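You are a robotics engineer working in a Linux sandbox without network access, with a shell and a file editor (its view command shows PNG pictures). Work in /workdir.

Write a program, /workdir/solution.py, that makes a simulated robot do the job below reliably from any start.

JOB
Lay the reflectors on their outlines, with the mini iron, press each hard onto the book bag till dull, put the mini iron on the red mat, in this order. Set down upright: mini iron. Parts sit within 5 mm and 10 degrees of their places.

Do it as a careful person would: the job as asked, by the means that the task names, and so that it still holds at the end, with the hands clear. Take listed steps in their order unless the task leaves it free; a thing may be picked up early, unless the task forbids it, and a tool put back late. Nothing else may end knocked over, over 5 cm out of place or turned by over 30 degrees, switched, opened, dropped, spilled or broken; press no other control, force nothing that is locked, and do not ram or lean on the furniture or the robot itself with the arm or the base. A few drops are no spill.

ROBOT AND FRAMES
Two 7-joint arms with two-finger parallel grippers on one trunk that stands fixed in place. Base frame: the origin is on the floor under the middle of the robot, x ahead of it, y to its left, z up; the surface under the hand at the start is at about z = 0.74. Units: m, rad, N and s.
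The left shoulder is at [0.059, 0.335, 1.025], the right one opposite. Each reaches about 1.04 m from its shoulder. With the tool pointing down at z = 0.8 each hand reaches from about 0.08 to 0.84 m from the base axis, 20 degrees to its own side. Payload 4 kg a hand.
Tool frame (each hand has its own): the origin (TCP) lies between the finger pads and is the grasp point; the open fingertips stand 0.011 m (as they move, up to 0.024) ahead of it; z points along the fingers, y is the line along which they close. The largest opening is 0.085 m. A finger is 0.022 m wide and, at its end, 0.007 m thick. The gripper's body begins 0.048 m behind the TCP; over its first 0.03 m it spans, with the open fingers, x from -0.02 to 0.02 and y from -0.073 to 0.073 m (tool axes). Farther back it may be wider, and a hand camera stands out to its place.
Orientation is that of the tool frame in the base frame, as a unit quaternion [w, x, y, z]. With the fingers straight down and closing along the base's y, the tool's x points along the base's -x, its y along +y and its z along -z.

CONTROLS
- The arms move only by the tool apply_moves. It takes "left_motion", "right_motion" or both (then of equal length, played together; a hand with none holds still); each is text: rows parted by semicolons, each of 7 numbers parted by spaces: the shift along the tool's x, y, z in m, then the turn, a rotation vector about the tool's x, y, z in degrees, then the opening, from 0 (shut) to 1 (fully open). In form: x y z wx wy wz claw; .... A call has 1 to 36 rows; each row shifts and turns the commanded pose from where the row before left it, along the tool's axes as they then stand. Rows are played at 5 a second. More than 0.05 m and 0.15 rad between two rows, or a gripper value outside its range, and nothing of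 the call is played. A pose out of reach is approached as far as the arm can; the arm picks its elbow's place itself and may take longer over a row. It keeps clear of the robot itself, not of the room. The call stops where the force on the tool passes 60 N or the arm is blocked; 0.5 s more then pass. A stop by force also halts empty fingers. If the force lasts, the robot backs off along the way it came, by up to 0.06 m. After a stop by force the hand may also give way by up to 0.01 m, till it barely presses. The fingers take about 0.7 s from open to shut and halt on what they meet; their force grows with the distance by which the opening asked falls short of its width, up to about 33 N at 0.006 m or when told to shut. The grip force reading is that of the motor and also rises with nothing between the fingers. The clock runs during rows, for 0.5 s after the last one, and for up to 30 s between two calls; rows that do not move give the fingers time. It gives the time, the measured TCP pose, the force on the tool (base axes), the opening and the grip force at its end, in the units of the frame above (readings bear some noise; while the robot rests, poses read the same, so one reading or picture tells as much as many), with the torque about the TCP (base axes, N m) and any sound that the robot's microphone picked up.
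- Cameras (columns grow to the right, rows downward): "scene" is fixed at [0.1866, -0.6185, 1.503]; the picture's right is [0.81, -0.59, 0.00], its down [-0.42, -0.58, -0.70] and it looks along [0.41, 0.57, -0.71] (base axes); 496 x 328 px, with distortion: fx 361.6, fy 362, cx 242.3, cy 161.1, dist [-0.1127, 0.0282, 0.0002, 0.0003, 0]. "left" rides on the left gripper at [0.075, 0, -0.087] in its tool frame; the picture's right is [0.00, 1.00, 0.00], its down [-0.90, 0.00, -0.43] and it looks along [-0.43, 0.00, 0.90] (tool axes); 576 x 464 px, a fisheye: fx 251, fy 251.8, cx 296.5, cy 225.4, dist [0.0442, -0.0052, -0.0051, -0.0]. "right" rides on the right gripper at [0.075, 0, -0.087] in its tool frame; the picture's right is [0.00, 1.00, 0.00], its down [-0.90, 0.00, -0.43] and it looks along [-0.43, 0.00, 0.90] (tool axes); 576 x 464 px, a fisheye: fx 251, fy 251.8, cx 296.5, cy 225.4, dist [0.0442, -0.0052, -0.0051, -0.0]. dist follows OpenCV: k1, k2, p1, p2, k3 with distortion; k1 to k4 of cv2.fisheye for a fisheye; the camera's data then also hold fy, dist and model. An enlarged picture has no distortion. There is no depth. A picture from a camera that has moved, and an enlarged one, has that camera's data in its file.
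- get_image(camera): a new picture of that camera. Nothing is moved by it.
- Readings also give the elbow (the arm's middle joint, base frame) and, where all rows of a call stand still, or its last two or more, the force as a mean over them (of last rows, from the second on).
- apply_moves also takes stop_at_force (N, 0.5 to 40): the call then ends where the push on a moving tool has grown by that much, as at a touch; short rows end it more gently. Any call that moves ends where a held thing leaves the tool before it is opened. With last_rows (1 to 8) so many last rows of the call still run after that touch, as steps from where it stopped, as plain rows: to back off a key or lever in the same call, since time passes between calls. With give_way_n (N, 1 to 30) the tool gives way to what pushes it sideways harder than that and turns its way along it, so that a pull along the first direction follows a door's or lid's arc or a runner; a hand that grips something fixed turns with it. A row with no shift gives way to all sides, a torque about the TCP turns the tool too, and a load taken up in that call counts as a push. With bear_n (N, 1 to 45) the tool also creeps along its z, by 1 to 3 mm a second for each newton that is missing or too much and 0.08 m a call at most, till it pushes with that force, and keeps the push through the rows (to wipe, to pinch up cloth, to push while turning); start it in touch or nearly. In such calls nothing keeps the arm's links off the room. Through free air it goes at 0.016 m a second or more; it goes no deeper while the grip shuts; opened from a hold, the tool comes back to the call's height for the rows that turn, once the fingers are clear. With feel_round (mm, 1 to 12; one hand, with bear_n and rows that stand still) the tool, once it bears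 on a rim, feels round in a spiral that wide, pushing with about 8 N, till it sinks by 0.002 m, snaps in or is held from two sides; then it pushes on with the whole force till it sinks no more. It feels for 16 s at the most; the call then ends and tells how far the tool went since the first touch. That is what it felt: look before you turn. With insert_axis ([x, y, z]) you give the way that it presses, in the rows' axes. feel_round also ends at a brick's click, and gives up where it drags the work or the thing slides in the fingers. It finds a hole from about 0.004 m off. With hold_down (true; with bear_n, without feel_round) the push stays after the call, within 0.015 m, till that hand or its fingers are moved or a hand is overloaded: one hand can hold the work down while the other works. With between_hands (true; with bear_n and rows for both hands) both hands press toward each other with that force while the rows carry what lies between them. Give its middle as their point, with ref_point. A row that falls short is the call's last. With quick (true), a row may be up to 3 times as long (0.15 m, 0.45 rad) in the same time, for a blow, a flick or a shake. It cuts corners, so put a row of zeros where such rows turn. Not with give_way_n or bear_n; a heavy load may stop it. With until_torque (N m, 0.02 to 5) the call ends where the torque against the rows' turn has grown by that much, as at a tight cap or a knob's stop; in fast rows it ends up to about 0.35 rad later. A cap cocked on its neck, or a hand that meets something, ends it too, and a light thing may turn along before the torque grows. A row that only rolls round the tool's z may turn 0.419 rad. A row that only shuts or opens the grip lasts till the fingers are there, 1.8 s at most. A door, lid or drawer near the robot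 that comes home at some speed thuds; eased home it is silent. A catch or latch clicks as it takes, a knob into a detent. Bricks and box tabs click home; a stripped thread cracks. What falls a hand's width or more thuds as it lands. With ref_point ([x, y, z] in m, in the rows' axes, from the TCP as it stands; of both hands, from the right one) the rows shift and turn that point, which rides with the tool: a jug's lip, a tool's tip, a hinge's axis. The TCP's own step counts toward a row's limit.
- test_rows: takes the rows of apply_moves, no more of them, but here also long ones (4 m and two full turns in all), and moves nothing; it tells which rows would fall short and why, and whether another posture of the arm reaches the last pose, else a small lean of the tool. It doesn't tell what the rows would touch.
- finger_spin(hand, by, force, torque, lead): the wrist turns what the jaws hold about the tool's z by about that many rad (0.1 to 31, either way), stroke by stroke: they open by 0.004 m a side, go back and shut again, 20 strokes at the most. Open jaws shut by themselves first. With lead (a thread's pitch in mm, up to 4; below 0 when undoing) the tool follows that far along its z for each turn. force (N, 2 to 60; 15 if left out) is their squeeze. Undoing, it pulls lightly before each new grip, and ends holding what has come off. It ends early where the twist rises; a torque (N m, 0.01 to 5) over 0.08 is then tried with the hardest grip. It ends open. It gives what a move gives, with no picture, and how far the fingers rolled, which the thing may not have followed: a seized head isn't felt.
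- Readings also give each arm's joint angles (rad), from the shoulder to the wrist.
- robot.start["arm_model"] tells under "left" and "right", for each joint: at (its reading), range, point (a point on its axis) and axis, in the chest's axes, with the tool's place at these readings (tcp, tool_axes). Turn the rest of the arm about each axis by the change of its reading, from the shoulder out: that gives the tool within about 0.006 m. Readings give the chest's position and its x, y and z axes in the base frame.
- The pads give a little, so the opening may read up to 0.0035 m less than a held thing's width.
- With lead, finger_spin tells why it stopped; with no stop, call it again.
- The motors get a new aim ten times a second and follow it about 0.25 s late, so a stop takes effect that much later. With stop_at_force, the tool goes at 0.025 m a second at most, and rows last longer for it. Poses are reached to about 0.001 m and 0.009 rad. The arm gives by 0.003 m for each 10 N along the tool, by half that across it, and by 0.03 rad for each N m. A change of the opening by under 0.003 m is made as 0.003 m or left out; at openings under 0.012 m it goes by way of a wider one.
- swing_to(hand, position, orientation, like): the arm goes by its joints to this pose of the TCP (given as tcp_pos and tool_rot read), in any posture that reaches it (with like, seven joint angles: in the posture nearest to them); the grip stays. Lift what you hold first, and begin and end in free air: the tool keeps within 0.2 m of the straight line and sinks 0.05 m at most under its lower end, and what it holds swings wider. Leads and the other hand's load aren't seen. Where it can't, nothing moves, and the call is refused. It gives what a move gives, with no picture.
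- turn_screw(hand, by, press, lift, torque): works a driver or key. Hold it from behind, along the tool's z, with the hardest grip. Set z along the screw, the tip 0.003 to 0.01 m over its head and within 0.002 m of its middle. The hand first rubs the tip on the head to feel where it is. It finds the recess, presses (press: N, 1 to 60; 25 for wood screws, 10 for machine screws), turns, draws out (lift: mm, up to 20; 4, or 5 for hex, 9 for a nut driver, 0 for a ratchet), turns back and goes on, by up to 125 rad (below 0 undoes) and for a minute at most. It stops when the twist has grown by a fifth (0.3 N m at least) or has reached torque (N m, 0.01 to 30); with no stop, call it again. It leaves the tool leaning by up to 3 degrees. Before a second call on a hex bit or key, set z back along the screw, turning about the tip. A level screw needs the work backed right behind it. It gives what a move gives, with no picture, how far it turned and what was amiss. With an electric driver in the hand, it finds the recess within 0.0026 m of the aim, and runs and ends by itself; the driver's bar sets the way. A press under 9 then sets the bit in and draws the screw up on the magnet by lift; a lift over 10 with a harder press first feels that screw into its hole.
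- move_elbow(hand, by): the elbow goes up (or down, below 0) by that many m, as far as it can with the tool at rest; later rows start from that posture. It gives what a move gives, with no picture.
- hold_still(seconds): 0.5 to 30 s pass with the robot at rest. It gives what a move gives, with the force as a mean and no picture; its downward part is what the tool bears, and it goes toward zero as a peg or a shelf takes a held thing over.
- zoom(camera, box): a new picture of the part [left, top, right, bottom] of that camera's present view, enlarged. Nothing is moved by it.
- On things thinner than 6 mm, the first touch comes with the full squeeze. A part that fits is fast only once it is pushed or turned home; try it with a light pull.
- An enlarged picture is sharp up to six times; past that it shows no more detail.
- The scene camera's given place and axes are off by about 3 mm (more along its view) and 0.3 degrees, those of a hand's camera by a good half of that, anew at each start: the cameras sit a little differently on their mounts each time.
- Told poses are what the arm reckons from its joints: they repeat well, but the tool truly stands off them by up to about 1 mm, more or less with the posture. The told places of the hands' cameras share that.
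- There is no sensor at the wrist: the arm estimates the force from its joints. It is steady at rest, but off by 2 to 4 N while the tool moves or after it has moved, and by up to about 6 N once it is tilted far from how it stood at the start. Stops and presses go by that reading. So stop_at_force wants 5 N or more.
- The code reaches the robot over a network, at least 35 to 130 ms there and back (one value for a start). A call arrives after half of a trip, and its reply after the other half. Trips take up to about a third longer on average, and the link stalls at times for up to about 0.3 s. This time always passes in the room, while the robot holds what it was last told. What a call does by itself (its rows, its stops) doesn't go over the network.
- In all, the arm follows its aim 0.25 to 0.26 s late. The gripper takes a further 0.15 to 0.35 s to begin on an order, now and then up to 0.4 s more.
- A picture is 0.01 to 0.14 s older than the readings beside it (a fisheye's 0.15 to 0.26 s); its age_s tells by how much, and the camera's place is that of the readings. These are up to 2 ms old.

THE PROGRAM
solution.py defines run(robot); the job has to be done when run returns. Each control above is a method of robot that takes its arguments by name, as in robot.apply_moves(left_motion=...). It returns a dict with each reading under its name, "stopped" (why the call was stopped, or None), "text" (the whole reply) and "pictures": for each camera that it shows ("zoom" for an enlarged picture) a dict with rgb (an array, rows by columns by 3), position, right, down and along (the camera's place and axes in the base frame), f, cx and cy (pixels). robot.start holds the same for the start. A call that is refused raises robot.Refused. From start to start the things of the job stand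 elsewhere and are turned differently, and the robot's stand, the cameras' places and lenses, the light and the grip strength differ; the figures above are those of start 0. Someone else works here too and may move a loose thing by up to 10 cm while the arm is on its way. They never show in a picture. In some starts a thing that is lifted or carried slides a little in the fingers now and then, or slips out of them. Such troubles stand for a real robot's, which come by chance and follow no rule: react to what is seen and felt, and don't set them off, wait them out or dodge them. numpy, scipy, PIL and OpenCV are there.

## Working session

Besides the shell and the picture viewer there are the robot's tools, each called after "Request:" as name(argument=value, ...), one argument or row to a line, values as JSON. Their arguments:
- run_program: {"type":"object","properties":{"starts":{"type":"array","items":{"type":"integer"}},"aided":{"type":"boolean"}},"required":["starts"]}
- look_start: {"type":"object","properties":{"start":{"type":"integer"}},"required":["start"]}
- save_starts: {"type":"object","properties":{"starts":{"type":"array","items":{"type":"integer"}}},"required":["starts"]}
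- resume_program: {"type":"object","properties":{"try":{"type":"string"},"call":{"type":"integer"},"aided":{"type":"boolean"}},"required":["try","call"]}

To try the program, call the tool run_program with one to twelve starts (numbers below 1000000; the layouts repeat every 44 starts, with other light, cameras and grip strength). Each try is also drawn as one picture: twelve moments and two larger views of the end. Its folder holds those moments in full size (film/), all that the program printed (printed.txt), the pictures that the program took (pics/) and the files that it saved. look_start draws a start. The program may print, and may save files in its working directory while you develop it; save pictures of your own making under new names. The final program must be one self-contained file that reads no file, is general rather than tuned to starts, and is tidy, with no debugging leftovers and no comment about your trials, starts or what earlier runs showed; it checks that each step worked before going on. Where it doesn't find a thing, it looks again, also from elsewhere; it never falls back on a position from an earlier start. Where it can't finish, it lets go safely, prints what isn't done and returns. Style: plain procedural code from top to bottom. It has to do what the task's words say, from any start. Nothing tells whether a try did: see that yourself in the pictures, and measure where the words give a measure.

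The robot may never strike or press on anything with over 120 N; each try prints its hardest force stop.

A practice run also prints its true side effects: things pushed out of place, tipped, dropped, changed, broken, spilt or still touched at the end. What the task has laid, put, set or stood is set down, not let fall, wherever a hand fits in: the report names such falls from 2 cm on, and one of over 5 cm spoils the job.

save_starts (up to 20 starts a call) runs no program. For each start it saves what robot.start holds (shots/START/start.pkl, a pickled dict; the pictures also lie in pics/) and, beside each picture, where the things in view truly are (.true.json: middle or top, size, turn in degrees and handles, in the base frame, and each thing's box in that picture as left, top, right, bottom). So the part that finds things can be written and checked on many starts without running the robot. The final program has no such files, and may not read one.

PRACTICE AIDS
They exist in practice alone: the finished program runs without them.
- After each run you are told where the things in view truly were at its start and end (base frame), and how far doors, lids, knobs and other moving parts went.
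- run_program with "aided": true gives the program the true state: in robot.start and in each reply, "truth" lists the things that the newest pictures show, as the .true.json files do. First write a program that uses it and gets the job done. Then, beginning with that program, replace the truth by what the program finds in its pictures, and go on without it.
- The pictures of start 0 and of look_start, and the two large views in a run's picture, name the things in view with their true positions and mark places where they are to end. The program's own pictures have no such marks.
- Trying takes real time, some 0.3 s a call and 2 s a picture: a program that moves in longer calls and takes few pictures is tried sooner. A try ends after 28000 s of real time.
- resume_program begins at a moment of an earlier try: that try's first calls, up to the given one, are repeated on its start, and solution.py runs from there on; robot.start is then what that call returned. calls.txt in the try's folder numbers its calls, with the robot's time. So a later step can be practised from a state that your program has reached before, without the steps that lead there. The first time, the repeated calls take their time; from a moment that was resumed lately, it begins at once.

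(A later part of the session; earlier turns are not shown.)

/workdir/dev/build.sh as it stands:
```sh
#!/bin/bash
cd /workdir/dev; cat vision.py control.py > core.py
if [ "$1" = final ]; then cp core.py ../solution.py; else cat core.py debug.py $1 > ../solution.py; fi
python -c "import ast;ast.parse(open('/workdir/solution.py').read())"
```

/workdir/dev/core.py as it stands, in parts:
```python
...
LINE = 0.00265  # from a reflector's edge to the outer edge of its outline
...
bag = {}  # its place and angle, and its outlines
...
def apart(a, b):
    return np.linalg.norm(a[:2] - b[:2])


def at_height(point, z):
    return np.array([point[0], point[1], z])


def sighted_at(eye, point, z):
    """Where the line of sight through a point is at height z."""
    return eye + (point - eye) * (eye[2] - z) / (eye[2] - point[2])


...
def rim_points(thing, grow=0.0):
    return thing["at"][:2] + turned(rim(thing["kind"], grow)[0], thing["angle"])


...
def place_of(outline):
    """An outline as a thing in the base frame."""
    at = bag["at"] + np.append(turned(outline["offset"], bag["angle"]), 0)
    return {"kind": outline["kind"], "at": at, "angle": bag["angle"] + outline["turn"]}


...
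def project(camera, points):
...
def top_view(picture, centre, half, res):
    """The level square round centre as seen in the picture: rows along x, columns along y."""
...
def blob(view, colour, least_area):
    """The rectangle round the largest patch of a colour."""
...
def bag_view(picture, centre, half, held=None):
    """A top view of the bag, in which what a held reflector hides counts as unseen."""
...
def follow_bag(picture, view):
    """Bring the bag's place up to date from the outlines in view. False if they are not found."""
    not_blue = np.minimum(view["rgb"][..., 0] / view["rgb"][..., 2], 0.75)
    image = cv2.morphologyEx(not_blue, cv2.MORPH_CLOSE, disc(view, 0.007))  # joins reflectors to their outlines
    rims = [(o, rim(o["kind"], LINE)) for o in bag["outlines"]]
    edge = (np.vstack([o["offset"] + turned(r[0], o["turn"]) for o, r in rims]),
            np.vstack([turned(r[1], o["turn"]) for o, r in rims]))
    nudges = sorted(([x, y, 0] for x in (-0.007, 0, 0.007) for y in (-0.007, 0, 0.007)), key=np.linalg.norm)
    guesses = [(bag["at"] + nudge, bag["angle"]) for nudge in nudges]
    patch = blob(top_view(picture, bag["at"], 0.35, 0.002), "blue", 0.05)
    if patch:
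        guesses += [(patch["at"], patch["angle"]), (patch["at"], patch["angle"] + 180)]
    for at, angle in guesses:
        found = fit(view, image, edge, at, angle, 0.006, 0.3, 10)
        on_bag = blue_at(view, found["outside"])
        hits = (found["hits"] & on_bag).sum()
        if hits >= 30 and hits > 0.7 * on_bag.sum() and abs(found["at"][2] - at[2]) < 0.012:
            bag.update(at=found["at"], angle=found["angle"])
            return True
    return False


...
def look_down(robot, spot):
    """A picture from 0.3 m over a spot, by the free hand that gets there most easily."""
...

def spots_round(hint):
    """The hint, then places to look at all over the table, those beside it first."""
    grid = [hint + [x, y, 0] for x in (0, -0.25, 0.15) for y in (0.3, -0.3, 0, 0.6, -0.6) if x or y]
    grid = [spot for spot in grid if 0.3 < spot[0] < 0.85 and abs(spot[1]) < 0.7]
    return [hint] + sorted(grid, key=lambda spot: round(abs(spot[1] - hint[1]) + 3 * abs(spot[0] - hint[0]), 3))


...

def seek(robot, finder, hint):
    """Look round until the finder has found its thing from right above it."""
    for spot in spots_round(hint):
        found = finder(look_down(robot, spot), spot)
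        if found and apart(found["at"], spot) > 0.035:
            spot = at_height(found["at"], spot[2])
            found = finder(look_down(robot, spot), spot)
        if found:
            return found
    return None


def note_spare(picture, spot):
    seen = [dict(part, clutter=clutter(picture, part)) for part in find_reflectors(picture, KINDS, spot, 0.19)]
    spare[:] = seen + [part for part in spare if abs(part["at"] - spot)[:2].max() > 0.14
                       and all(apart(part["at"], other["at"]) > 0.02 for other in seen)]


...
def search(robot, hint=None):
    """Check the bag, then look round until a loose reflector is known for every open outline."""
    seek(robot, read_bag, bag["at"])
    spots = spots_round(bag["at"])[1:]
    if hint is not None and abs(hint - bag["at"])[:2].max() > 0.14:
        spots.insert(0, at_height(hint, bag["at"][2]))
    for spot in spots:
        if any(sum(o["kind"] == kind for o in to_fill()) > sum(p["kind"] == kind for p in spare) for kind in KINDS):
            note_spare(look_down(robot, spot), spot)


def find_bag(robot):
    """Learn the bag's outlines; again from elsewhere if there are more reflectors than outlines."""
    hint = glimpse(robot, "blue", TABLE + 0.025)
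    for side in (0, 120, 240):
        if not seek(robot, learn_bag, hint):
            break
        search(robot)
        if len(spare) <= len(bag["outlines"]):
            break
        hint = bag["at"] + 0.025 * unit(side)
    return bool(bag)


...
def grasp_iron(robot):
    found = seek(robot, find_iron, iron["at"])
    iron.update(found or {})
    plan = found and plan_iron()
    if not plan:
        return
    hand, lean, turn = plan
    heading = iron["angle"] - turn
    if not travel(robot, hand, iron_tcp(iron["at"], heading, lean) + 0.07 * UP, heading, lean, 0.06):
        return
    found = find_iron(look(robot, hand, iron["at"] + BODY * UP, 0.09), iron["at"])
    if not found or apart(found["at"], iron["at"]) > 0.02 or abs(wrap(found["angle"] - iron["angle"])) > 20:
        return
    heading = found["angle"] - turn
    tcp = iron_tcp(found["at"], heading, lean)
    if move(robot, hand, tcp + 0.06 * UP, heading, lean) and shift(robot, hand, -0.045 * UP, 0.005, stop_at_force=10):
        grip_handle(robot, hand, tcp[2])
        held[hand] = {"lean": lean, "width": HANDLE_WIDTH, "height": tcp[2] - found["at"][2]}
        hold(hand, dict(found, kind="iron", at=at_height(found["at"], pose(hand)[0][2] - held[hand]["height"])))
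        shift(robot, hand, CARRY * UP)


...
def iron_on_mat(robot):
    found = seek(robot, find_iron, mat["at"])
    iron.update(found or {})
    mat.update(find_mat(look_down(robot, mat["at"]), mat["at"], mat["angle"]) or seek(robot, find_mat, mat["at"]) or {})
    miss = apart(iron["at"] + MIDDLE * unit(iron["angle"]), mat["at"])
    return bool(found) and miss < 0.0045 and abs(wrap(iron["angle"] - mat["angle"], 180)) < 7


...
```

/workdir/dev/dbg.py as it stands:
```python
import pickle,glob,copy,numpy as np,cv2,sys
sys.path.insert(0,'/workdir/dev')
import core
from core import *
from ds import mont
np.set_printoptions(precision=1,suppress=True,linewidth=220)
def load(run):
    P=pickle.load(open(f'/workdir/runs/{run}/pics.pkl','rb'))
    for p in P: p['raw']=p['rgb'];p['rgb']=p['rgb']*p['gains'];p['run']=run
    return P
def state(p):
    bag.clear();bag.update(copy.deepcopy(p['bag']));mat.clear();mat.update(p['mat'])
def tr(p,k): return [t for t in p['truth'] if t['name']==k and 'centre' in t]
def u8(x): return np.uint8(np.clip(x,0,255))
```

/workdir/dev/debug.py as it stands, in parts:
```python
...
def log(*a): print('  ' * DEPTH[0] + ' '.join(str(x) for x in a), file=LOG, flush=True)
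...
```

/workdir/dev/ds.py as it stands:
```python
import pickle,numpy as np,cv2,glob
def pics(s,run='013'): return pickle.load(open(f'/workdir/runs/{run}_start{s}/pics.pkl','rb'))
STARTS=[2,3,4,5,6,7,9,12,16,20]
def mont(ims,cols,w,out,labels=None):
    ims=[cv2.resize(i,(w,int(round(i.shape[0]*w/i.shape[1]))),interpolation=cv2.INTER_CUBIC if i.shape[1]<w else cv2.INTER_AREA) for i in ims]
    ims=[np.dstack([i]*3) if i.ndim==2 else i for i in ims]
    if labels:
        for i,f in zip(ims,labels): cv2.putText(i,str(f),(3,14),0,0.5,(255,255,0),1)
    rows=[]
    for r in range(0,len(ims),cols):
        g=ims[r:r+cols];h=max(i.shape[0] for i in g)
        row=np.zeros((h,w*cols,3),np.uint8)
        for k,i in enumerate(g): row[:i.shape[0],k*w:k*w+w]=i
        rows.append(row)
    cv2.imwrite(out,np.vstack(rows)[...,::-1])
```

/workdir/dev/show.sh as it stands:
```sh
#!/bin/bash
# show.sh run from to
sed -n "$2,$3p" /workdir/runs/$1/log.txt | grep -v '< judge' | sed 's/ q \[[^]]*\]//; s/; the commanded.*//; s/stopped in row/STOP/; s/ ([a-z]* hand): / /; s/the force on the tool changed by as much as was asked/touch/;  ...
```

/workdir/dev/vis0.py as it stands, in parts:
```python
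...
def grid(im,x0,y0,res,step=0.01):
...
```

View /workdir/dev/a.png

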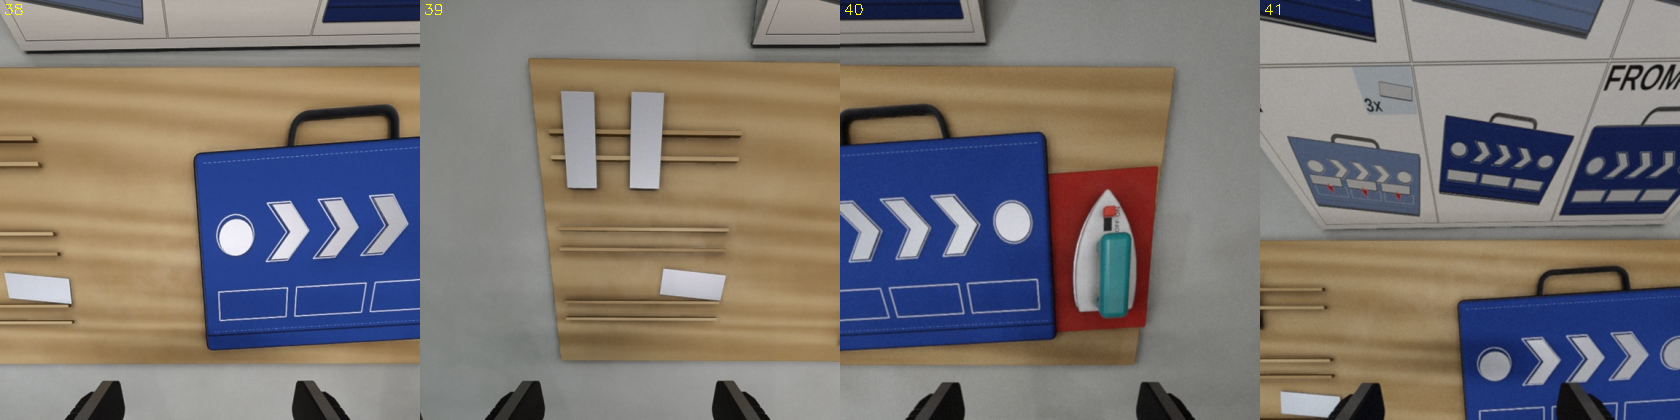

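```bash
cd /workdir/dev; sed -n 484,487p ../runs/018_start53/log.txt | cut -c1-150; cat > t8.py <<'E'
from dbg import *
P=load('018_start53')
p=P[44];state(p)
spot=sighted_at(p['position'],p['position']+p['along'],bag['at'][2]);print(spot*1000)
v=bag_view(p,spot,0.19)
print(follow_bag(p,v),bag['at']*1000,bag['angle'])
im=u8(p['rgb']).copy()
for o in bag['outlines']:
    pts=rim_points(place_of(o),LINE);u,w=project(p,np.c_[pts,np.full(len(pts),bag['at'][2])])
    for a,b in zip(u,w): cv2.circle(im,(int(a),int(b)),2,(255,0,0),-1)
mont([im,u8(v['rgb']*v['seen'][...,None])[::-1,::-1].copy()],2,600,'a.png')
E
python t8.py
```

```text
    # 237 t=469.3 apply right [0.4188, -0.3806, 0.9785] o 0.0853 F [-1.2, 0.1, 1.7] q [-0.6  0.2 -0.5  1.8  0.1  1.1  1.6]  
    # 238 t=474.9 apply left [0.331, 0.023, 0.9715] o 0.0853 F [-0.6, 0.1, -2.8] q [ 0.8  0.3 -0.1  1.8  0.1  1.  -1. ]  
    # 239 zoom {'camera': 'left', 'box': [156, 0, 439, 283]} pic 44 look_down
    < follow_bag True <bag [0.6407 0.0232 0.7659] 93.0 lllllooo>[([0.662, -0.121, 0.756], -87.0, 0)]
[285.1  24.6 765.9]
False [640.8  23.1 765.9] 89.9255372057402
```

View /workdir/dev/a.png

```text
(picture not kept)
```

```bash
cd /workdir/dev; python - <<'E'
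s=open('vision.py').read()
s=s.replace('''        hits = (found["hits"] & on_bag).sum()
        if hits >= 30 and hits > 0.7 * on_bag.sum() and abs(found["at"][2] - at[2]) < 0.012:
''','''        normals = edge[1][found["hits"] & on_bag]
        both_ways = np.linalg.eigvalsh(normals.T @ normals)[0] > 10
        if both_ways and len(normals) > 0.7 * on_bag.sum() and abs(found["at"][2] - at[2]) < 0.012:
''')
open('vision.py','w').write(s)
c=open('control.py').read()
c=c.replace('''def spots_round(hint):''','''def in_view(spot):
    """True if a hand can look down on this spot."""
    return 0.3 < spot[0] < 0.85 and abs(spot[1]) < 0.7


def spots_round(hint):''')
c=c.replace('''    grid = [spot for spot in grid if 0.3 < spot[0] < 0.85 and abs(spot[1]) < 0.7]
    return [hint] + sorted(grid, key=lambda spot: round(abs(spot[1] - hint[1]) + 3 * abs(spot[0] - hint[0]), 3))
''','''    grid.sort(key=lambda spot: round(abs(spot[1] - hint[1]) + 3 * abs(spot[0] - hint[0]), 3))
    return [hint, *filter(in_view, grid)]
''')
old=c[c.index('def seek('):c.index('def note_spare(')]
new='''def seek(robot, finder, colour, hint):
    """Look round until the finder has found its thing from right above it. A patch of its colour leads the way."""
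    for spot in spots_round(hint):
        for _ in range(3):
            picture = look_down(robot, spot)
            found = finder(picture, spot)
            if found and apart(found["at"], spot) <= 0.035:
                return found
            lead = found or blob(top_view(picture, spot, 0.25, 0.002), colour, 0.001)
            if not lead or not in_view(lead["at"]) or apart(lead["at"], spot) < 0.02:
                break
            spot = at_height(lead["at"], spot[2])
    return None


'''
c=c.replace(old,new)
c=c.replace('seek(robot, read_bag, ','seek(robot, read_bag, "blue", ').replace('seek(robot, learn_bag, ','seek(robot, learn_bag, "blue", ').replace('seek(robot, find_iron, ','seek(robot, find_iron, "teal", ').replace('seek(robot, find_mat, ','seek(robot, find_mat, "red", ')
open('control.py','w').write(c)
E
./build.sh inj1.py; grep -n 'seek(' control.py
cat > t14.py <<'E'
from dbg import *
import core,sys,os,time,collections
from multiprocessing import Pool
runs=[os.path.basename(d) for d in sorted(glob.glob('/workdir/runs/01[78]_start*')) if not d.endswith(('53','57'))]
def one(run):
    P=load(run);out=[]
    for i,p in enumerate(P):
        if p['tag'] not in('bring','lay','press'): continue
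        state(p)
        h=np.array(p['rgb'].shape[1::-1])/2
        if p['tag']=='press': v=bag_view(p,bag['at'],0.19)
        else:
            o=min([o for o in bag['outlines'] if o['state']=='open' and o['tries']],key=lambda o:np.linalg.norm(project(p,place_of(o)['at'])-h))
            v=bag_view(p,place_of(o)['at'],0.15,list(p['held'].values())[0] if p['held'] else None)
        E=[];f=np.linalg.eigvalsh
        np.linalg.eigvalsh=lambda m:(E.append(f(m)[0]),f(m))[1]
        ok=follow_bag(p,v);np.linalg.eigvalsh=f
        out.append((p['tag'],ok,E[-1] if ok else E[0],len(E),run,i))
    return out
with Pool(8) as pool: R=sum(pool.map(one,runs),[])
for tag in('bring','lay','press'):
    T=[r for r in R if r[0]==tag];print(tag,len(T),sum(r[1] for r in T),np.percentile([r[2] for r in T],[0,2,10,50]),[r[1:] for r in T if not r[1] or r[3]>1])
E
python t14.py
```

```text
248:def seek(robot, finder, colour, hint):
290:    seek(robot, read_bag, "blue", bag["at"])
303:        if not seek(robot, learn_bag, "blue", hint):
514:    found = seek(robot, find_iron, "teal", iron["at"])
609:        seek(robot, read_bag, "blue", bag["at"])
613:    found = seek(robot, find_iron, "teal", mat["at"])
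615:    mat.update(find_mat(look_down(robot, mat["at"]), mat["at"], mat["angle"]) or seek(robot, find_mat, "red", mat["at"]) or {})
648:            mat.update(seek(robot, find_mat, "red", glimpse(robot, "red", TABLE + 0.014)) or {})
bring 148 148 [29.7 33.5 73.4 85.9] []
lay 144 144 [81.8 84.1 84.9 94.1] []
press 143 143 [31.5 33.3 38.4 85.9] [(True, np.float64(41.94458202056582), 5, '017_start108', 41)]
```

```bash
cd /workdir/dev; sed -i 's/normals.T @ normals)\[0\] > 10/normals.T @ normals)[0] > 15/' vision.py; ./build.sh inj1.py; cat > ev3.py <<'E'
import sys,glob,re
# per start: sequence of lay attempts in brief
for d in sorted(glob.glob(f'/workdir/runs/{sys.argv[1]}_start*'),key=lambda d:int(d.split('start')[-1])):
    T=open(d+'/log.txt').read();out=[];pos=0
    for m in re.finditer(r'^> lay \[, <(\w+) .*?\[(left|right), (-?\d+), \[(\d+), (\S+), (\S+), (\d+)\].*?^< lay',T,re.S|re.M):
        b=m[0];line=T[:m.start()].count('\n')+1
        if 'find_again None' in b: r='N'
        elif '< pick_up False' in b: r='P'
        elif 'TROUBLE drop' in b: r='d'
        elif 'TROUBLE moved' in b: r='m'
        elif '< bring False' in b: r='B'
        elif '< let_go False' in b: r='L'
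        elif '> search' in b: r='M'
        else: r='+'
        out.append(f"{m[1][0]}{m[7] if m[7]!='0' else ''}{r}"+(f'@{line}' if r in 'NPBLM' else ''))
    print(d.split('/')[-1][4:],' '.join(out),'|',open(d+'/printed.txt').read().strip()[:40])
E
```

```text
(no output)
```

Request:
run_program(
  starts=[51,53,57,58,59,60,61,62],
  aided=true,
)

```text
start 51: the program ran to its end; ended at 746 s after 358 calls; force stops 0; side effects: none; picture: runs/019_start51/film.png
truly, at the start (base frame, m): book bag middle [0.604, -0.08, 0.756], turned -90.0 degrees; reflective chevron middle [0.607, 0.283, 0.757], turned -90.0 degrees; reflective chevron middle [0.607, 0.215, 0.757], turned -90.0 degrees; reflective chevron middle [0.607, 0.147, 0.757], turned -90.0 degrees; reflective dot middle [0.522, 0.26, 0.757], turned -90.0 degrees; reflective dot middle [0.522, 0.17, 0.757], turned -90.0 degrees; reflective bar middle [0.697, 0.283, 0.757], turned -90.0 degrees; reflective bar middle [0.697, 0.215, 0.757], turned -90.0 degrees; reflective bar middle [0.697, 0.147, 0.757], turned -90.0 degrees; mini iron middle [0.591, -0.37, 0.792], turned 0.0 degrees; red mat top [0.587, -0.37, 0.754], turned 0.0 degrees; mini iron slider middle [0.631, -0.37, 0.792], slid to 0.011 (shut 0.0, open 0.011); red mat middle [0.587, -0.37, 0.751], turned 0.0 degrees; reflector board middle [0.607, -0.08, 0.748], turned -90.0 degrees
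truly, at the end (base frame, m): book bag middle [0.606, -0.079, 0.756], turned -90.0 degrees; reflective chevron middle [0.62, -0.023, 0.766], turned -90.0 degrees; reflective chevron middle [0.62, -0.079, 0.766], turned -90.0 degrees; reflective chevron middle [0.62, -0.135, 0.766], turned -90.0 degrees; reflective dot middle [0.619, 0.037, 0.766], turned -30.0 degrees; reflective dot middle [0.62, -0.194, 0.766], turned -151.0 degrees; reflective bar middle [0.54, 0.016, 0.766], turned 0.0 degrees; reflective bar middle [0.54, -0.079, 0.766], turned 0.0 degrees; reflective bar middle [0.54, -0.173, 0.766], turned -180.0 degrees; mini iron middle [0.589, -0.369, 0.792], turned 0.0 degrees; red mat top [0.588, -0.37, 0.754], turned 0.0 degrees; mini iron slider middle [0.629, -0.37, 0.792], slid to 0.011 (shut 0.0, open 0.011); red mat middle [0.588, -0.37, 0.751], turned 0.0 degrees; reflector board middle [0.607, -0.08, 0.748], turned -90.0 degrees
truly, parts that move: mini iron slider slides from 0 (shut) to 11 (open) mm: 11 at the start, 11 to 11 on the way, 11 at the end
All reflectors are pressed on, and the iron is on its mat.

start 53: the program ran to its end; ended at 701 s after 346 calls; force stops 0; side effects: none; picture: runs/019_start53/film.png
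truly, at the start (base frame, m): book bag middle [0.654, 0.02, 0.756], turned -90.0 degrees; reflective chevron middle [0.657, 0.383, 0.757], turned -90.0 degrees; reflective chevron middle [0.657, 0.315, 0.757], turned -90.0 degrees; reflective chevron middle [0.657, 0.247, 0.757], turned -90.0 degrees; reflective dot middle [0.572, 0.36, 0.757], turned -90.0 degrees; reflective dot middle [0.572, 0.27, 0.757], turned -90.0 degrees; reflective bar middle [0.747, 0.383, 0.757], turned -90.0 degrees; reflective bar middle [0.747, 0.315, 0.757], turned -90.0 degrees; reflective bar middle [0.747, 0.247, 0.757], turned -90.0 degrees; mini iron middle [0.641, -0.27, 0.792], turned 0.0 degrees; red mat top [0.637, -0.27, 0.754], turned 0.0 degrees; mini iron slider middle [0.681, -0.27, 0.792], slid to 0.011 (shut 0.0, open 0.011); red mat middle [0.637, -0.27, 0.751], turned 0.0 degrees; reflector board middle [0.657, 0.02, 0.748], turned -90.0 degrees
truly, at the end (base frame, m): book bag middle [0.656, 0.022, 0.756], turned -90.0 degrees; reflective chevron middle [0.671, 0.023, 0.766], turned -89.0 degrees; reflective chevron middle [0.67, -0.034, 0.766], turned -90.0 degrees; reflective chevron middle [0.67, 0.08, 0.766], turned -92.0 degrees; reflective dot middle [0.67, 0.137, 0.766], turned -30.0 degrees; reflective dot middle [0.67, -0.093, 0.766], turned -60.0 degrees; reflective bar middle [0.59, 0.117, 0.766], turned 0.0 degrees; reflective bar middle [0.589, 0.022, 0.766], turned 1.0 degrees; reflective bar middle [0.589, -0.072, 0.766], turned 1.0 degrees; mini iron middle [0.64, -0.27, 0.792], turned -1.0 degrees; red mat top [0.638, -0.27, 0.754], turned 0.0 degrees; red mat middle [0.638, -0.27, 0.751], turned 0.0 degrees; mini iron slider middle [0.68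, -0.271, 0.792], slid to 0.011 (shut 0.0, open 0.011)
truly, parts that move: mini iron slider slides from 0 (shut) to 11 (open) mm: 11 at the start, 11 to 11 on the way, 11 at the end
All reflectors are pressed on, and the iron is on its mat.

start 57: the program ran to its end; ended at 759 s after 387 calls; force stops 0; side effects: mini iron was let fall 5 cm into its place; picture: runs/019_start57/film.png
truly, at the start (base frame, m): book bag middle [0.604, -0.03, 0.756], turned -90.0 degrees; reflective chevron middle [0.607, 0.333, 0.757], turned -90.0 degrees; reflective chevron middle [0.607, 0.265, 0.757], turned -90.0 degrees; reflective chevron middle [0.607, 0.197, 0.757], turned -90.0 degrees; reflective dot middle [0.522, 0.31, 0.757], turned -90.0 degrees; reflective dot middle [0.522, 0.22, 0.757], turned -90.0 degrees; reflective bar middle [0.697, 0.333, 0.757], turned -90.0 degrees; reflective bar middle [0.697, 0.265, 0.757], turned -90.0 degrees; reflective bar middle [0.697, 0.197, 0.757], turned -90.0 degrees; mini iron middle [0.591, -0.32, 0.792], turned 0.0 degrees; red mat top [0.587, -0.32, 0.754], turned 0.0 degrees; mini iron slider middle [0.631, -0.32, 0.792], slid to 0.011 (shut 0.0, open 0.011); red mat middle [0.587, -0.32, 0.751], turned 0.0 degrees; reflector board middle [0.607, -0.03, 0.748], turned -90.0 degrees
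truly, at the end (base frame, m): book bag middle [0.605, -0.03, 0.756], turned -90.0 degrees; reflective chevron middle [0.617, 0.025, 0.766], turned -90.0 degrees; reflective chevron middle [0.617, -0.031, 0.766], turned -90.0 degrees; reflective chevron middle [0.618, -0.085, 0.766], turned -90.0 degrees; reflective dot middle [0.618, 0.085, 0.766], turned -67.0 degrees; reflective dot middle [0.617, -0.145, 0.766], turned -100.0 degrees; reflective bar middle [0.537, 0.064, 0.766], turned 0.0 degrees; reflective bar middle [0.539, -0.031, 0.766], turned 1.0 degrees; reflective bar middle [0.538, -0.124, 0.766], turned 180.0 degrees; mini iron middle [0.591, -0.323, 0.792], turned 1.0 degrees; red mat top [0.587, -0.32, 0.754], turned 0.0 degrees; mini iron slider middle [0.632, -0.322, 0.792], slid to 0.011 (shut 0.0, open 0.011); red mat middle [0.587, -0.32, 0.751], turned 0.0 degrees
truly, parts that move: mini iron slider slides from 0 (shut) to 11 (open) mm: 11 at the start, 11 to 11 on the way, 11 at the end
Not done: a chevron is not pressed dull; a chevron is not pressed dull; a chevron is not pressed dull; a dot is not pressed dull; a bar is not pressed dull; a bar is not pressed dull; a bar is not pressed dull

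start 58: the program ran to its end; ended at 748 s after 376 calls; force stops 0; side effects: none; picture: runs/019_start58/film.png
truly, at the start (base frame, m): book bag middle [0.604, -0.03, 0.756], turned -90.0 degrees; reflective chevron middle [0.607, 0.333, 0.757], turned -90.0 degrees; reflective chevron middle [0.607, 0.265, 0.757], turned -90.0 degrees; reflective chevron middle [0.607, 0.197, 0.757], turned -90.0 degrees; reflective dot middle [0.522, 0.31, 0.757], turned -90.0 degrees; reflective dot middle [0.522, 0.22, 0.757], turned -90.0 degrees; reflective bar middle [0.697, 0.333, 0.757], turned -90.0 degrees; reflective bar middle [0.697, 0.265, 0.757], turned -90.0 degrees; reflective bar middle [0.697, 0.197, 0.757], turned -90.0 degrees; mini iron middle [0.591, -0.32, 0.792], turned 0.0 degrees; red mat top [0.587, -0.32, 0.754], turned 0.0 degrees; mini iron slider middle [0.631, -0.32, 0.792], slid to 0.011 (shut 0.0, open 0.011); red mat middle [0.587, -0.32, 0.751], turned 0.0 degrees; reflector board middle [0.607, -0.03, 0.748], turned -90.0 degrees
truly, at the end (base frame, m): book bag middle [0.607, -0.03, 0.756], turned -90.0 degrees; reflective chevron middle [0.619, 0.025, 0.766], turned -94.0 degrees; reflective chevron middle [0.62, -0.03, 0.766], turned -90.0 degrees; reflective chevron middle [0.62, -0.086, 0.766], turned -90.0 degrees; reflective dot middle [0.619, 0.085, 0.766], turned -30.0 degrees; reflective dot middle [0.618, -0.144, 0.766], turned -63.0 degrees; reflective bar middle [0.541, -0.029, 0.766], turned 0.0 degrees; reflective bar middle [0.54, 0.066, 0.766], turned 0.0 degrees; reflective bar middle [0.54, -0.124, 0.766], turned -180.0 degrees; mini iron middle [0.588, -0.32, 0.792], turned -1.0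 degrees; red mat top [0.588, -0.32, 0.754], turned 0.0 degrees; mini iron slider middle [0.629, -0.321, 0.792], slid to 0.011 (shut 0.0, open 0.011); red mat middle [0.588, -0.32, 0.751], turned 0.0 degrees
truly, parts that move: mini iron slider slides from 0 (shut) to 11 (open) mm: 11 at the start, 11 to 11 on the way, 11 at the end
All reflectors are pressed on, and the iron is on its mat.

start 59: the program ran to its end; ended at 1131 s after 498 calls; force stops 0; side effects: none; picture: runs/019_start59/film.png
truly, at the start (base frame, m): book bag middle [0.604, -0.03, 0.756], turned -90.0 degrees; reflective chevron middle [0.607, 0.333, 0.757], turned -90.0 degrees; reflective chevron middle [0.607, 0.265, 0.757], turned -90.0 degrees; reflective chevron middle [0.607, 0.197, 0.757], turned -90.0 degrees; reflective dot middle [0.522, 0.31, 0.757], turned -90.0 degrees; reflective dot middle [0.522, 0.22, 0.757], turned -90.0 degrees; reflective bar middle [0.697, 0.333, 0.757], turned -90.0 degrees; reflective bar middle [0.697, 0.265, 0.757], turned -90.0 degrees; reflective bar middle [0.697, 0.197, 0.757], turned -90.0 degrees; mini iron middle [0.591, -0.32, 0.792], turned 0.0 degrees; red mat top [0.587, -0.32, 0.754], turned 0.0 degrees; mini iron slider middle [0.631, -0.32, 0.792], slid to 0.011 (shut 0.0, open 0.011); red mat middle [0.587, -0.32, 0.751], turned 0.0 degrees; reflector board middle [0.607, -0.03, 0.748], turned -90.0 degrees
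truly, at the end (base frame, m): book bag middle [0.603, -0.028, 0.756], turned -90.0 degrees; reflective chevron middle [0.554, 0.398, 0.741], turned -122.0 degrees; reflective chevron middle [0.616, -0.028, 0.766], turned -90.0 degrees; reflective chevron middle [0.617, -0.084, 0.766], turned -90.0 degrees; reflective dot middle [0.616, 0.087, 0.766], turned -37.0 degrees; reflective dot middle [0.617, -0.143, 0.766], turned -150.0 degrees; reflective bar middle [0.536, 0.067, 0.766], turned 1.0 degrees; reflective bar middle [0.537, -0.029, 0.766], turned 1.0 degrees; reflective bar middle [0.538, -0.123, 0.766], turned -180.0 degrees; mini iron middle [0.587, -0.32, 0.792], turned 0.0 degrees; red mat top [0.586, -0.319, 0.754], turned 0.0 degrees; mini iron slider middle [0.627, -0.319, 0.792], slid to 0.011 (shut 0.0, open 0.011); red mat middle [0.586, -0.319, 0.751], turned 0.0 degrees
truly, parts that move: mini iron slider slides from 0 (shut) to 11 (open) mm: 11 at the start, 11 to 11 on the way, 11 at the end
Not done: a chevron is not in its outline

start 60: the program ran to its end; ended at 1018 s after 514 calls; force stops 0; side effects: none; picture: runs/019_start60/film.png
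truly, at the start (base frame, m): book bag middle [0.654, -0.08, 0.756], turned -90.0 degrees; reflective chevron middle [0.657, 0.283, 0.757], turned -90.0 degrees; reflective chevron middle [0.657, 0.215, 0.757], turned -90.0 degrees; reflective chevron middle [0.657, 0.147, 0.757], turned -90.0 degrees; reflective dot middle [0.572, 0.26, 0.757], turned -90.0 degrees; reflective dot middle [0.572, 0.17, 0.757], turned -90.0 degrees; reflective bar middle [0.747, 0.283, 0.757], turned -90.0 degrees; reflective bar middle [0.747, 0.215, 0.757], turned -90.0 degrees; reflective bar middle [0.747, 0.147, 0.757], turned -90.0 degrees; mini iron middle [0.641, -0.37, 0.792], turned 0.0 degrees; red mat top [0.637, -0.37, 0.754], turned 0.0 degrees; mini iron slider middle [0.681, -0.37, 0.792], slid to 0.011 (shut 0.0, open 0.011); red mat middle [0.637, -0.37, 0.751], turned 0.0 degrees; reflector board middle [0.657, -0.08, 0.748], turned -90.0 degrees
truly, at the end (base frame, m): book bag middle [0.657, -0.078, 0.756], turned -90.0 degrees; reflective chevron middle [0.67, -0.078, 0.766], turned -90.0 degrees; reflective chevron middle [0.67, -0.133, 0.766], turned -90.0 degrees; reflective chevron middle [0.67, -0.023, 0.766], turned -90.0 degrees; reflective dot middle [0.67, 0.037, 0.766], turned -30.0 degrees; reflective dot middle [0.67, -0.193, 0.766], turned 133.0 degrees; reflective bar middle [0.59, 0.017, 0.766], turned 0.0 degrees; reflective bar middle [0.59, -0.078, 0.766], turned 1.0 degrees; reflective bar middle [0.589, -0.174, 0.766], turned -180.0 degrees; mini iron middle [0.638, -0.369, 0.792], turned 0.0 degrees; red mat top [0.638, -0.37, 0.754], turned 0.0 degrees; red mat middle [0.638, -0.37, 0.751], turned 0.0 degrees; mini iron slider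 middle [0.678, -0.369, 0.792], slid to 0.011 (shut 0.0, open 0.011)
truly, parts that move: mini iron slider slides from 0 (shut) to 11 (open) mm: 11 at the start, 11 to 11 on the way, 11 at the end
All reflectors are pressed on, and the iron is on its mat.

start 61: the program ran to its end; ended at 728 s after 358 calls; force stops 0; side effects: none; picture: runs/019_start61/film.png
truly, at the start (base frame, m): book bag middle [0.654, 0.07, 0.756], turned -90.0 degrees; reflective chevron middle [0.657, 0.433, 0.757], turned -90.0 degrees; reflective chevron middle [0.657, 0.365, 0.757], turned -90.0 degrees; reflective chevron middle [0.657, 0.297, 0.757], turned -90.0 degrees; reflective dot middle [0.572, 0.41, 0.757], turned -90.0 degrees; reflective dot middle [0.572, 0.32, 0.757], turned -90.0 degrees; reflective bar middle [0.747, 0.433, 0.757], turned -90.0 degrees; reflective bar middle [0.747, 0.365, 0.757], turned -90.0 degrees; reflective bar middle [0.747, 0.297, 0.757], turned -90.0 degrees; mini iron middle [0.641, -0.22, 0.792], turned 0.0 degrees; red mat top [0.637, -0.22, 0.754], turned 0.0 degrees; mini iron slider middle [0.681, -0.22, 0.792], slid to 0.011 (shut 0.0, open 0.011); red mat middle [0.637, -0.22, 0.751], turned 0.0 degrees; reflector board middle [0.657, 0.07, 0.748], turned -90.0 degrees
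truly, at the end (base frame, m): book bag middle [0.656, 0.072, 0.756], turned -90.0 degrees; reflective chevron middle [0.669, 0.071, 0.766], turned -90.0 degrees; reflective chevron middle [0.667, 0.125, 0.766], turned -91.0 degrees; reflective chevron middle [0.669, 0.016, 0.766], turned -89.0 degrees; reflective dot middle [0.668, 0.186, 0.766], turned -30.0 degrees; reflective dot middle [0.668, -0.043, 0.766], turned -30.0 degrees; reflective bar middle [0.589, 0.168, 0.766], turned 0.0 degrees; reflective bar middle [0.589, 0.073, 0.766], turned 0.0 degrees; reflective bar middle [0.589, -0.023, 0.766], turned 0.0 degrees; mini iron middle [0.64, -0.219, 0.792], turned 1.0 degrees; red mat top [0.637, -0.219, 0.754], turned 0.0 degrees; red mat middle [0.637, -0.219, 0.751], turned 0.0 degrees; mini iron slider middle [0.68, -0.218, 0.792], slid to 0.011 (shut 0.0, open 0.011)
truly, parts that move: mini iron slider slides from 0 (shut) to 11 (open) mm: 11 at the start, 11 to 11 on the way, 11 at the end
All reflectors are pressed on, and the iron is on its mat.

start 62: the program ran to its end; ended at 848 s after 407 calls; force stops 0; side effects: none; picture: runs/019_start62/film.png
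truly, at the start (base frame, m): book bag middle [0.604, -0.08, 0.756], turned -90.0 degrees; reflective chevron middle [0.607, 0.283, 0.757], turned -90.0 degrees; reflective chevron middle [0.607, 0.215, 0.757], turned -90.0 degrees; reflective chevron middle [0.607, 0.147, 0.757], turned -90.0 degrees; reflective dot middle [0.522, 0.26, 0.757], turned -90.0 degrees; reflective dot middle [0.522, 0.17, 0.757], turned -90.0 degrees; reflective bar middle [0.697, 0.283, 0.757], turned -90.0 degrees; reflective bar middle [0.697, 0.215, 0.757], turned -90.0 degrees; reflective bar middle [0.697, 0.147, 0.757], turned -90.0 degrees; mini iron middle [0.591, -0.37, 0.792], turned 0.0 degrees; red mat top [0.587, -0.37, 0.754], turned 0.0 degrees; mini iron slider middle [0.631, -0.37, 0.792], slid to 0.011 (shut 0.0, open 0.011); red mat middle [0.587, -0.37, 0.751], turned 0.0 degrees; reflector board middle [0.607, -0.08, 0.748], turned -90.0 degrees
truly, at the end (base frame, m): book bag middle [0.606, -0.078, 0.756], turned -90.0 degrees; reflective chevron middle [0.62, -0.023, 0.766], turned -90.0 degrees; reflective chevron middle [0.62, -0.079, 0.766], turned -90.0 degrees; reflective chevron middle [0.62, -0.132, 0.766], turned -91.0 degrees; reflective dot middle [0.618, 0.037, 0.766], turned -30.0 degrees; reflective dot middle [0.618, -0.195, 0.766], turned 148.0 degrees; reflective bar middle [0.539, 0.017, 0.766], turned 0.0 degrees; reflective bar middle [0.54, -0.174, 0.766], turned 180.0 degrees; reflective bar middle [0.539, -0.078, 0.766], turned 180.0 degrees; mini iron middle [0.588, -0.371, 0.792], turned 0.0 degrees; red mat top [0.588, -0.37, 0.754], turned 0.0 degrees; mini iron slider middle [0.628, -0.371, 0.792], slid to 0.011 (shut 0.0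, open 0.011); red mat middle [0.588, -0.37, 0.751], turned 0.0 degrees; reflector board middle [0.608, -0.08, 0.748], turned -90.0 degrees
truly, parts that move: mini iron slider slides from 0 (shut) to 11 (open) mm: 11 at the start, 11 to 11 on the way, 11 at the end
All reflectors are pressed on, and the iron is on its mat.
```

```bash
cd /workdir; python dev/ev3.py 019; n=$(grep -n '> grasp_iron' runs/019_start57/log.txt | head -1 | cut -d: -f1); dev/show.sh 019_start57 $n $((n+95)) 190
```

```text
start51 cm c30d cP@108 cP@143 c30P@177 c30d c+ cm c+ c+ d+ d+ b+ b+ b40+ | All reflectors are pressed on, and the i
start53 cd cd cP@109 c30P@140 c+ c+ cm cd cd c30+ d+ d+ b+ b40+ b30+ | All reflectors are pressed on, and the i
start57 c+ c+ c+ dm dd d20m dP@240 dd d20d dd d20+ d+ b+ b+ b+ | Not done: a chevron is not pressed dull;
start58 c+ cd c+ cd cm c30P@209 c30M@242 c+ dm d20P@357 d20+ d+ b+ b40d b+ b40+ | All reflectors are pressed on, and the i
start59 c+ c+ cm c30P@128 cP@163 cP@198 c30P@233 cP@268 c30P@303 cP@338 cP@374 c30P@409 cP@444 c30P@479 cP@514 cP@550 d+ dm d+ b+ bd bM@749 b+ bd b+ | Not done: a chevron is not in its outlin
start60 cd cP@69 c30P@101 cB@133 cB@173 c30P@209 cP@240 c30P@273 c+ c+ cd cm cd cM@491 c+ dd dM@607 dL@652 d+ b30m b15M@762 bL@806 b40+ b40+ | All reflectors are pressed on, and the i
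start61 c+ cm cP@96 c30P@129 c30P@163 c30m cP@235 c30d c+ c+ d+ d+ b30d b+ b+ b40+ | All reflectors are pressed on, and the i
start62 c+ c+ cd c+ dd d+ d+ bP@261 b30d b+ bm b30N@404 b15M@432 bL@475 bd b40m b+ | All reflectors are pressed on, and the i
> grasp_iron []
 # 269 t=578.4 right [0.5264, -0.3227, 0.9544] o 0.0851 F [-0.4, 2.2, 0.3] 
 # 270 zoom pic 49 look_down
 < find_iron < [ 0.5701 -0.3224 0.7536] 359.8 m0.00> [([0.591, -0.32, 0.792], 0.0, 0)]
 < plan_iron [right, 15, 0] 
 # 271 t=580.6 right [0.5737, -0.3223, 0.8813] o 0.0604 F [-1.7, 1.2, 0.2] 
 # 272 zoom pic 50 grasp_iron
 < find_iron < [ 0.5716 -0.3219 0.7521] 360.0 m0.00> [([0.591, -0.32, 0.792], 0.0, 0)]
 # 273 t=581.8 right [0.5743, -0.3222, 0.8705] o 0.0604 F [-0.1, 1.2, 0.1] 
 # 274 t=584.4 right [0.5745, -0.322, 0.8257] o 0.0604 F [-0.2, 0.5, 1.0] {'stop_at_force': 10} 
 > grip_handle [, right, 0.81]
 # 275 t=585.7 right [0.5746, -0.322, 0.8258] o 0.0426 F [-0.4, 1.2, 0.8] 
 # 276 t=587.6 right [0.574, -0.3222, 0.8099] o 0.0426 F [1.4, 1.1, 0.3] {'stop_at_force': 6} STOP 7 touch
 # 277 t=589.9 right [0.5747, -0.3206, 0.8114] o 0.0277 F [-0.8, 3.3, 3.7] 
 < grip_handle None 
 # 278 t=591.2 right [0.5742, -0.3221, 0.8566] o 0.0277 F [-0.7, 1.7, -4.5] 
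< grasp_iron None 
> press [, right, <O dot [ 0.618 -0.147] laid t6 p0 miss 1.2 shine 1.47>, 285]
 # 279 t=592.4 right [0.5739, -0.3221, 0.8706] o 0.0198 F [-0.7, 1.8, -0.7] STOP 1 the held thing left the tool
< press False 
> let_go [, right]
 # 280 t=594.7 right [0.5739, -0.3221, 0.8707] o 0.0581 F [-1.0, 1.8, -0.9] 
 # 281 t=596.2 right [0.5736, -0.3225, 0.9407] o 0.0581 F [-2.0, 1.6, -1.9] 
< let_go False 
> grasp_iron []
 # 282 t=598.0 right [0.5117, -0.3227, 0.9552] o 0.0851 F [-0.7, 2.5, -0.5] 
 # 283 zoom pic 51 look_down
 < find_iron < [ 0.5765 -0.3251 0.7533] 357.9 m0.00> [([0.598, -0.323, 0.792], -2.0, 0)]
 < plan_iron [right, 15, 0] 
 # 284 t=600.2 right [0.5798, -0.3258, 0.8806] o 0.06 F [-2.5, 3.5, -1.5] 
 # 285 zoom pic 52 grasp_iron
 < find_iron < [ 0.5778 -0.3248 0.7515] 358.0 m0.00> [([0.598, -0.323, 0.792], -2.0, 0)]
 # 286 t=601.4 right [0.5801, -0.325, 0.869] o 0.06 F [-0.1, 2.9, 1.5] 
 # 287 t=604.0 right [0.5805, -0.3251, 0.8243] o 0.06 F [-0.7, 0.4, 2.0] {'stop_at_force': 10} 
 > grip_handle [, right, 0.8094]
 # 288 t=605.3 right [0.5803, -0.325, 0.8245] o 0.0422 F [-0.8, 0.5, 1.8] 
 # 289 t=607.2 right [0.5806, -0.325, 0.8099] o 0.0422 F [0.5, 1.3, 0.7] {'stop_at_force': 6} STOP 7 touch
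 # 290 t=609.1 right [0.5806, -0.3231, 0.8114] o 0.0277 F [0.8, 3.9, 2.7] 
 < grip_handle None 
 # 291 t=610.5 right [0.5799, -0.3257, 0.8564] o 0.0277 F [-1.2, 3.3, -6.2] 
< grasp_iron None 
# 292 t=611.6 right [0.5706, -0.3198, 0.8529] o 0.0277 F [-1.0, 3.3, -5.4] 
# 293 t=617.4 left [0.5297, -0.0319, 0.9728] o 0.0851 F [1.1, -1.6, -1.7] 
# 294 zoom pic 53 look_down
< follow_bag True <bag [ 0.588 -0.0315 0.7651] 90.1 llllllll>[([0.604, -0.03, 0.756], -90.0, 0)]
< note_spare None []
> press [, right, <O dot [ 0.617 -0.147] laid t6 p0 miss 1.3 shine 1.46>, 285]
 # 295 t=619.6 right [0.5711, -0.3197, 0.8706] o 0.0277 F [-1.9, 2.3, -4.1] 
 # 296 t=622.5 right [0.6108, -0.146, 0.8683] o 0.0277 F [-0.4, -0.2, -2.9] 
 # 297 zoom pic 54 press
 < check_hold None <iron [ 0.6086 -0.149 0.8104] 375.3 m0.00>[-0.0177 0.002 0.0552]([0.628, -0.142, 0.849], 15.0, 0)
 < follow_bag True <bag [ 0.5866 -0.0322 0.7601] 89.8 llllllll>[([0.604, -0.03, 0.756], -90.0, 0)]
 # 298 t=624.0 right [0.61, -0.1476, 0.8649] o 0.0277 F [-0.7, 0.9, -4.4] 
 # 299 t=627.1 right [0.6109, -0.1469, 0.8246] o 0.0277 F [-1.4, 2.9, -1.8] {'stop_at_force': 6} STOP 13 touch
 # 300 t=634.8 right [0.6112, -0.1465, 0.8243] o 0.0277 F [-6.1, 1.6, 33.0] {'bear_n': 35} 
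 # 301 t=636.2 right [0.6139, -0.1455, 0.8443] o 0.0277 F [1.5, 1.7, -4.9] 
 # 302 t=637.1 right [0.614, -0.1458, 0.865] o 0.0277 F [-1.5, 3.7, -4.8] 
 # 303 t=638.3 right [0.6103, -0.147, 0.8646] o 0.0277 F [-0.8, 2.6, -4.4] 
< press True 
> press [, right, <O chevron [ 0.616 -0.088] laid t1 p0 miss 0.1 shine 1.58>, 105]
 # 304 t=639.3 right [0.6107, -0.1173, 0.8654] o 0.0277 F [-0.5, 3.8, -5.5] 
 # 305 zoom pic 55 press
 < check_hold None <iron [ 0.6084 -0.1198 0.8065] 375.1 m0.00>[-0.018 0.002 0.0561]([0.627, -0.113, 0.846], 15.0, 1)
 < follow_bag True <bag [ 0.5879 -0.031 0.7613] 90.0 llllllll>[([0.605, -0.03, 0.756], -90.0, 0)]
 # 306 t=640.4 right [0.6105, -0.1176, 0.8653] o 0.0277 F [-0.6, 3.6, -5.5] 
 # 307 t=641.5 right [0.6102, -0.1173, 0.8606] o 0.0277 F [-1.8, 2.1, -4.2] {'stop_at_force': 6} 
< press False 
# 308 t=644.6 right [0.5709, -0.3206, 0.8534] o 0.0277 F [-1.4, 4.5, -4.5] 
# 309 t=645.8 left [0.5289, -0.0305, 0.9685] o 0.0851 F [1.7, -1.6, -2.7] 
# 310 zoom pic 56 look_down
< follow_bag True <bag [ 0.5884 -0.0314 0.7656] 90.1 llllllll>[([0.605, -0.03, 0.756], -90.0, 0)]
< note_spare None []
> press [, right, <O chevron [ 0.618 -0.087] laid t1 p0 miss 0.2 shine 1.58>, 105]
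 # 311 t=647.9 right [0.5713, -0.3207, 0.8706] o 0.0277 F [0.1, 4.3, -7.9] 
 # 312 t=650.7 right [0.6052, -0.1192, 0.8706] o 0.0277 F [-1.1, 2.5, -4.5] 
 # 313 zoom pic 57 press
 < check_hold None <iron [ 0.6031 -0.1215 0.8108] 372.5 m0.00>[-0.018 0.0017 0.057 ]([0.622, -0.116, 0.851], 13.0, 0)
 < follow_bag True <bag [ 0.5877 -0.0308 0.761 ] 89.9 llldllll>[([0.605, -0.03, 0.756], -90.0, 0)]
 # 314 t=651.7 right [0.6051, -0.1195, 0.8706] o 0.0277 F [-1.1, 2.4, -4.6] 
 # 315 t=652.6 right [0.6054, -0.1199, 0.8687] o 0.0277 F [0.2, 3.0, -3.5] {'stop_at_force': 6} 
```

```bash
cd /workdir; n=$(grep -n '> grasp_iron' runs/019_start57/log.txt | head -1 | cut -d: -f1); sed -n "$((n+80)),\$p" runs/019_start57/log.txt | grep -v -e judge -e note_spare -e zoom -e follow_bag | sed 's/ q \[[^]]*\]//; s/; the commanded.*//; s/stopped in row/STOP/; s/ ([a-z]* hand): / /; s/the force on the tool changed by as much as was asked/touch/; s/apply //; s/  */ /g' | cut -c1-150 | (head -24; echo ...; tail -26)
```

```text
> press [, right, <O chevron [ 0.618 -0.087] laid t1 p0 miss 0.2 shine 1.58>, 105]
 # 311 t=647.9 right [0.5713, -0.3207, 0.8706] o 0.0277 F [0.1, 4.3, -7.9] 
 # 312 t=650.7 right [0.6052, -0.1192, 0.8706] o 0.0277 F [-1.1, 2.5, -4.5] 
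 < check_hold None <iron [ 0.6031 -0.1215 0.8108] 372.5 m0.00>[-0.018 0.0017 0.057 ]([0.622, -0.116, 0.851], 13.0, 0)
 # 314 t=651.7 right [0.6051, -0.1195, 0.8706] o 0.0277 F [-1.1, 2.4, -4.6] 
 # 315 t=652.6 right [0.6054, -0.1199, 0.8687] o 0.0277 F [0.2, 3.0, -3.5] {'stop_at_force': 6} 
< press False 
# 316 t=655.6 right [0.5696, -0.3203, 0.853] o 0.0277 F [0.1, 0.6, -4.5] 
# 317 t=656.8 left [0.5281, -0.0313, 0.9668] o 0.0847 F [-0.1, -0.8, -1.5] 
> press [, right, <O chevron [ 0.618 -0.087] laid t1 p0 miss 0.2 shine 1.58>, 105]
 # 319 t=658.8 right [0.57, -0.3206, 0.8709] o 0.0277 F [-1.5, 1.2, -6.7] 
 # 320 t=661.5 right [0.6062, -0.1169, 0.8702] o 0.0277 F [-1.2, 1.3, -4.4] 
 < check_hold None <iron [ 0.6039 -0.1189 0.8104] 373.1 m0.00>[-0.018 0.0017 0.057 ]([0.623, -0.113, 0.845], 13.0, 2)
 # 322 t=662.6 right [0.6064, -0.1171, 0.8707] o 0.0277 F [-0.9, 1.3, -4.4] 
 # 323 t=663.4 right [0.6063, -0.1171, 0.8706] o 0.0277 F [-0.9, 1.3, -4.4] {'stop_at_force': 6} 
< press False 
# 324 t=666.5 right [0.5695, -0.3201, 0.8535] o 0.0277 F [-2.3, 1.8, -3.7] 
# 325 t=667.7 left [0.528, -0.0313, 0.9687] o 0.0851 F [-1.3, -0.5, -0.6] 
> press [, right, <O chevron [ 0.618 -0.087] laid t1 p0 miss 0.2 shine 1.59>, 105]
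 # 327 t=669.7 right [0.5698, -0.3201, 0.8705] o 0.0277 F [-2.3, 2.0, -5.9] 
 # 328 t=672.5 right [0.6062, -0.1186, 0.8703] o 0.0277 F [-0.8, 2.7, -4.6] 
 < check_hold None <iron [ 0.6041 -0.1207 0.8105] 373.0 m0.00>[-0.018 0.0017 0.057 ]([0.623, -0.114, 0.845], 13.0, 1)
 # 330 t=673.5 right [0.6066, -0.1183, 0.8711] o 0.0277 F [-0.7, 2.7, -4.8] 
 # 331 t=674.5 right [0.6065, -0.1184, 0.8685] o 0.0277 F [-0.1, 2.0, -3.9] {'stop_at_force': 6} 
...
```

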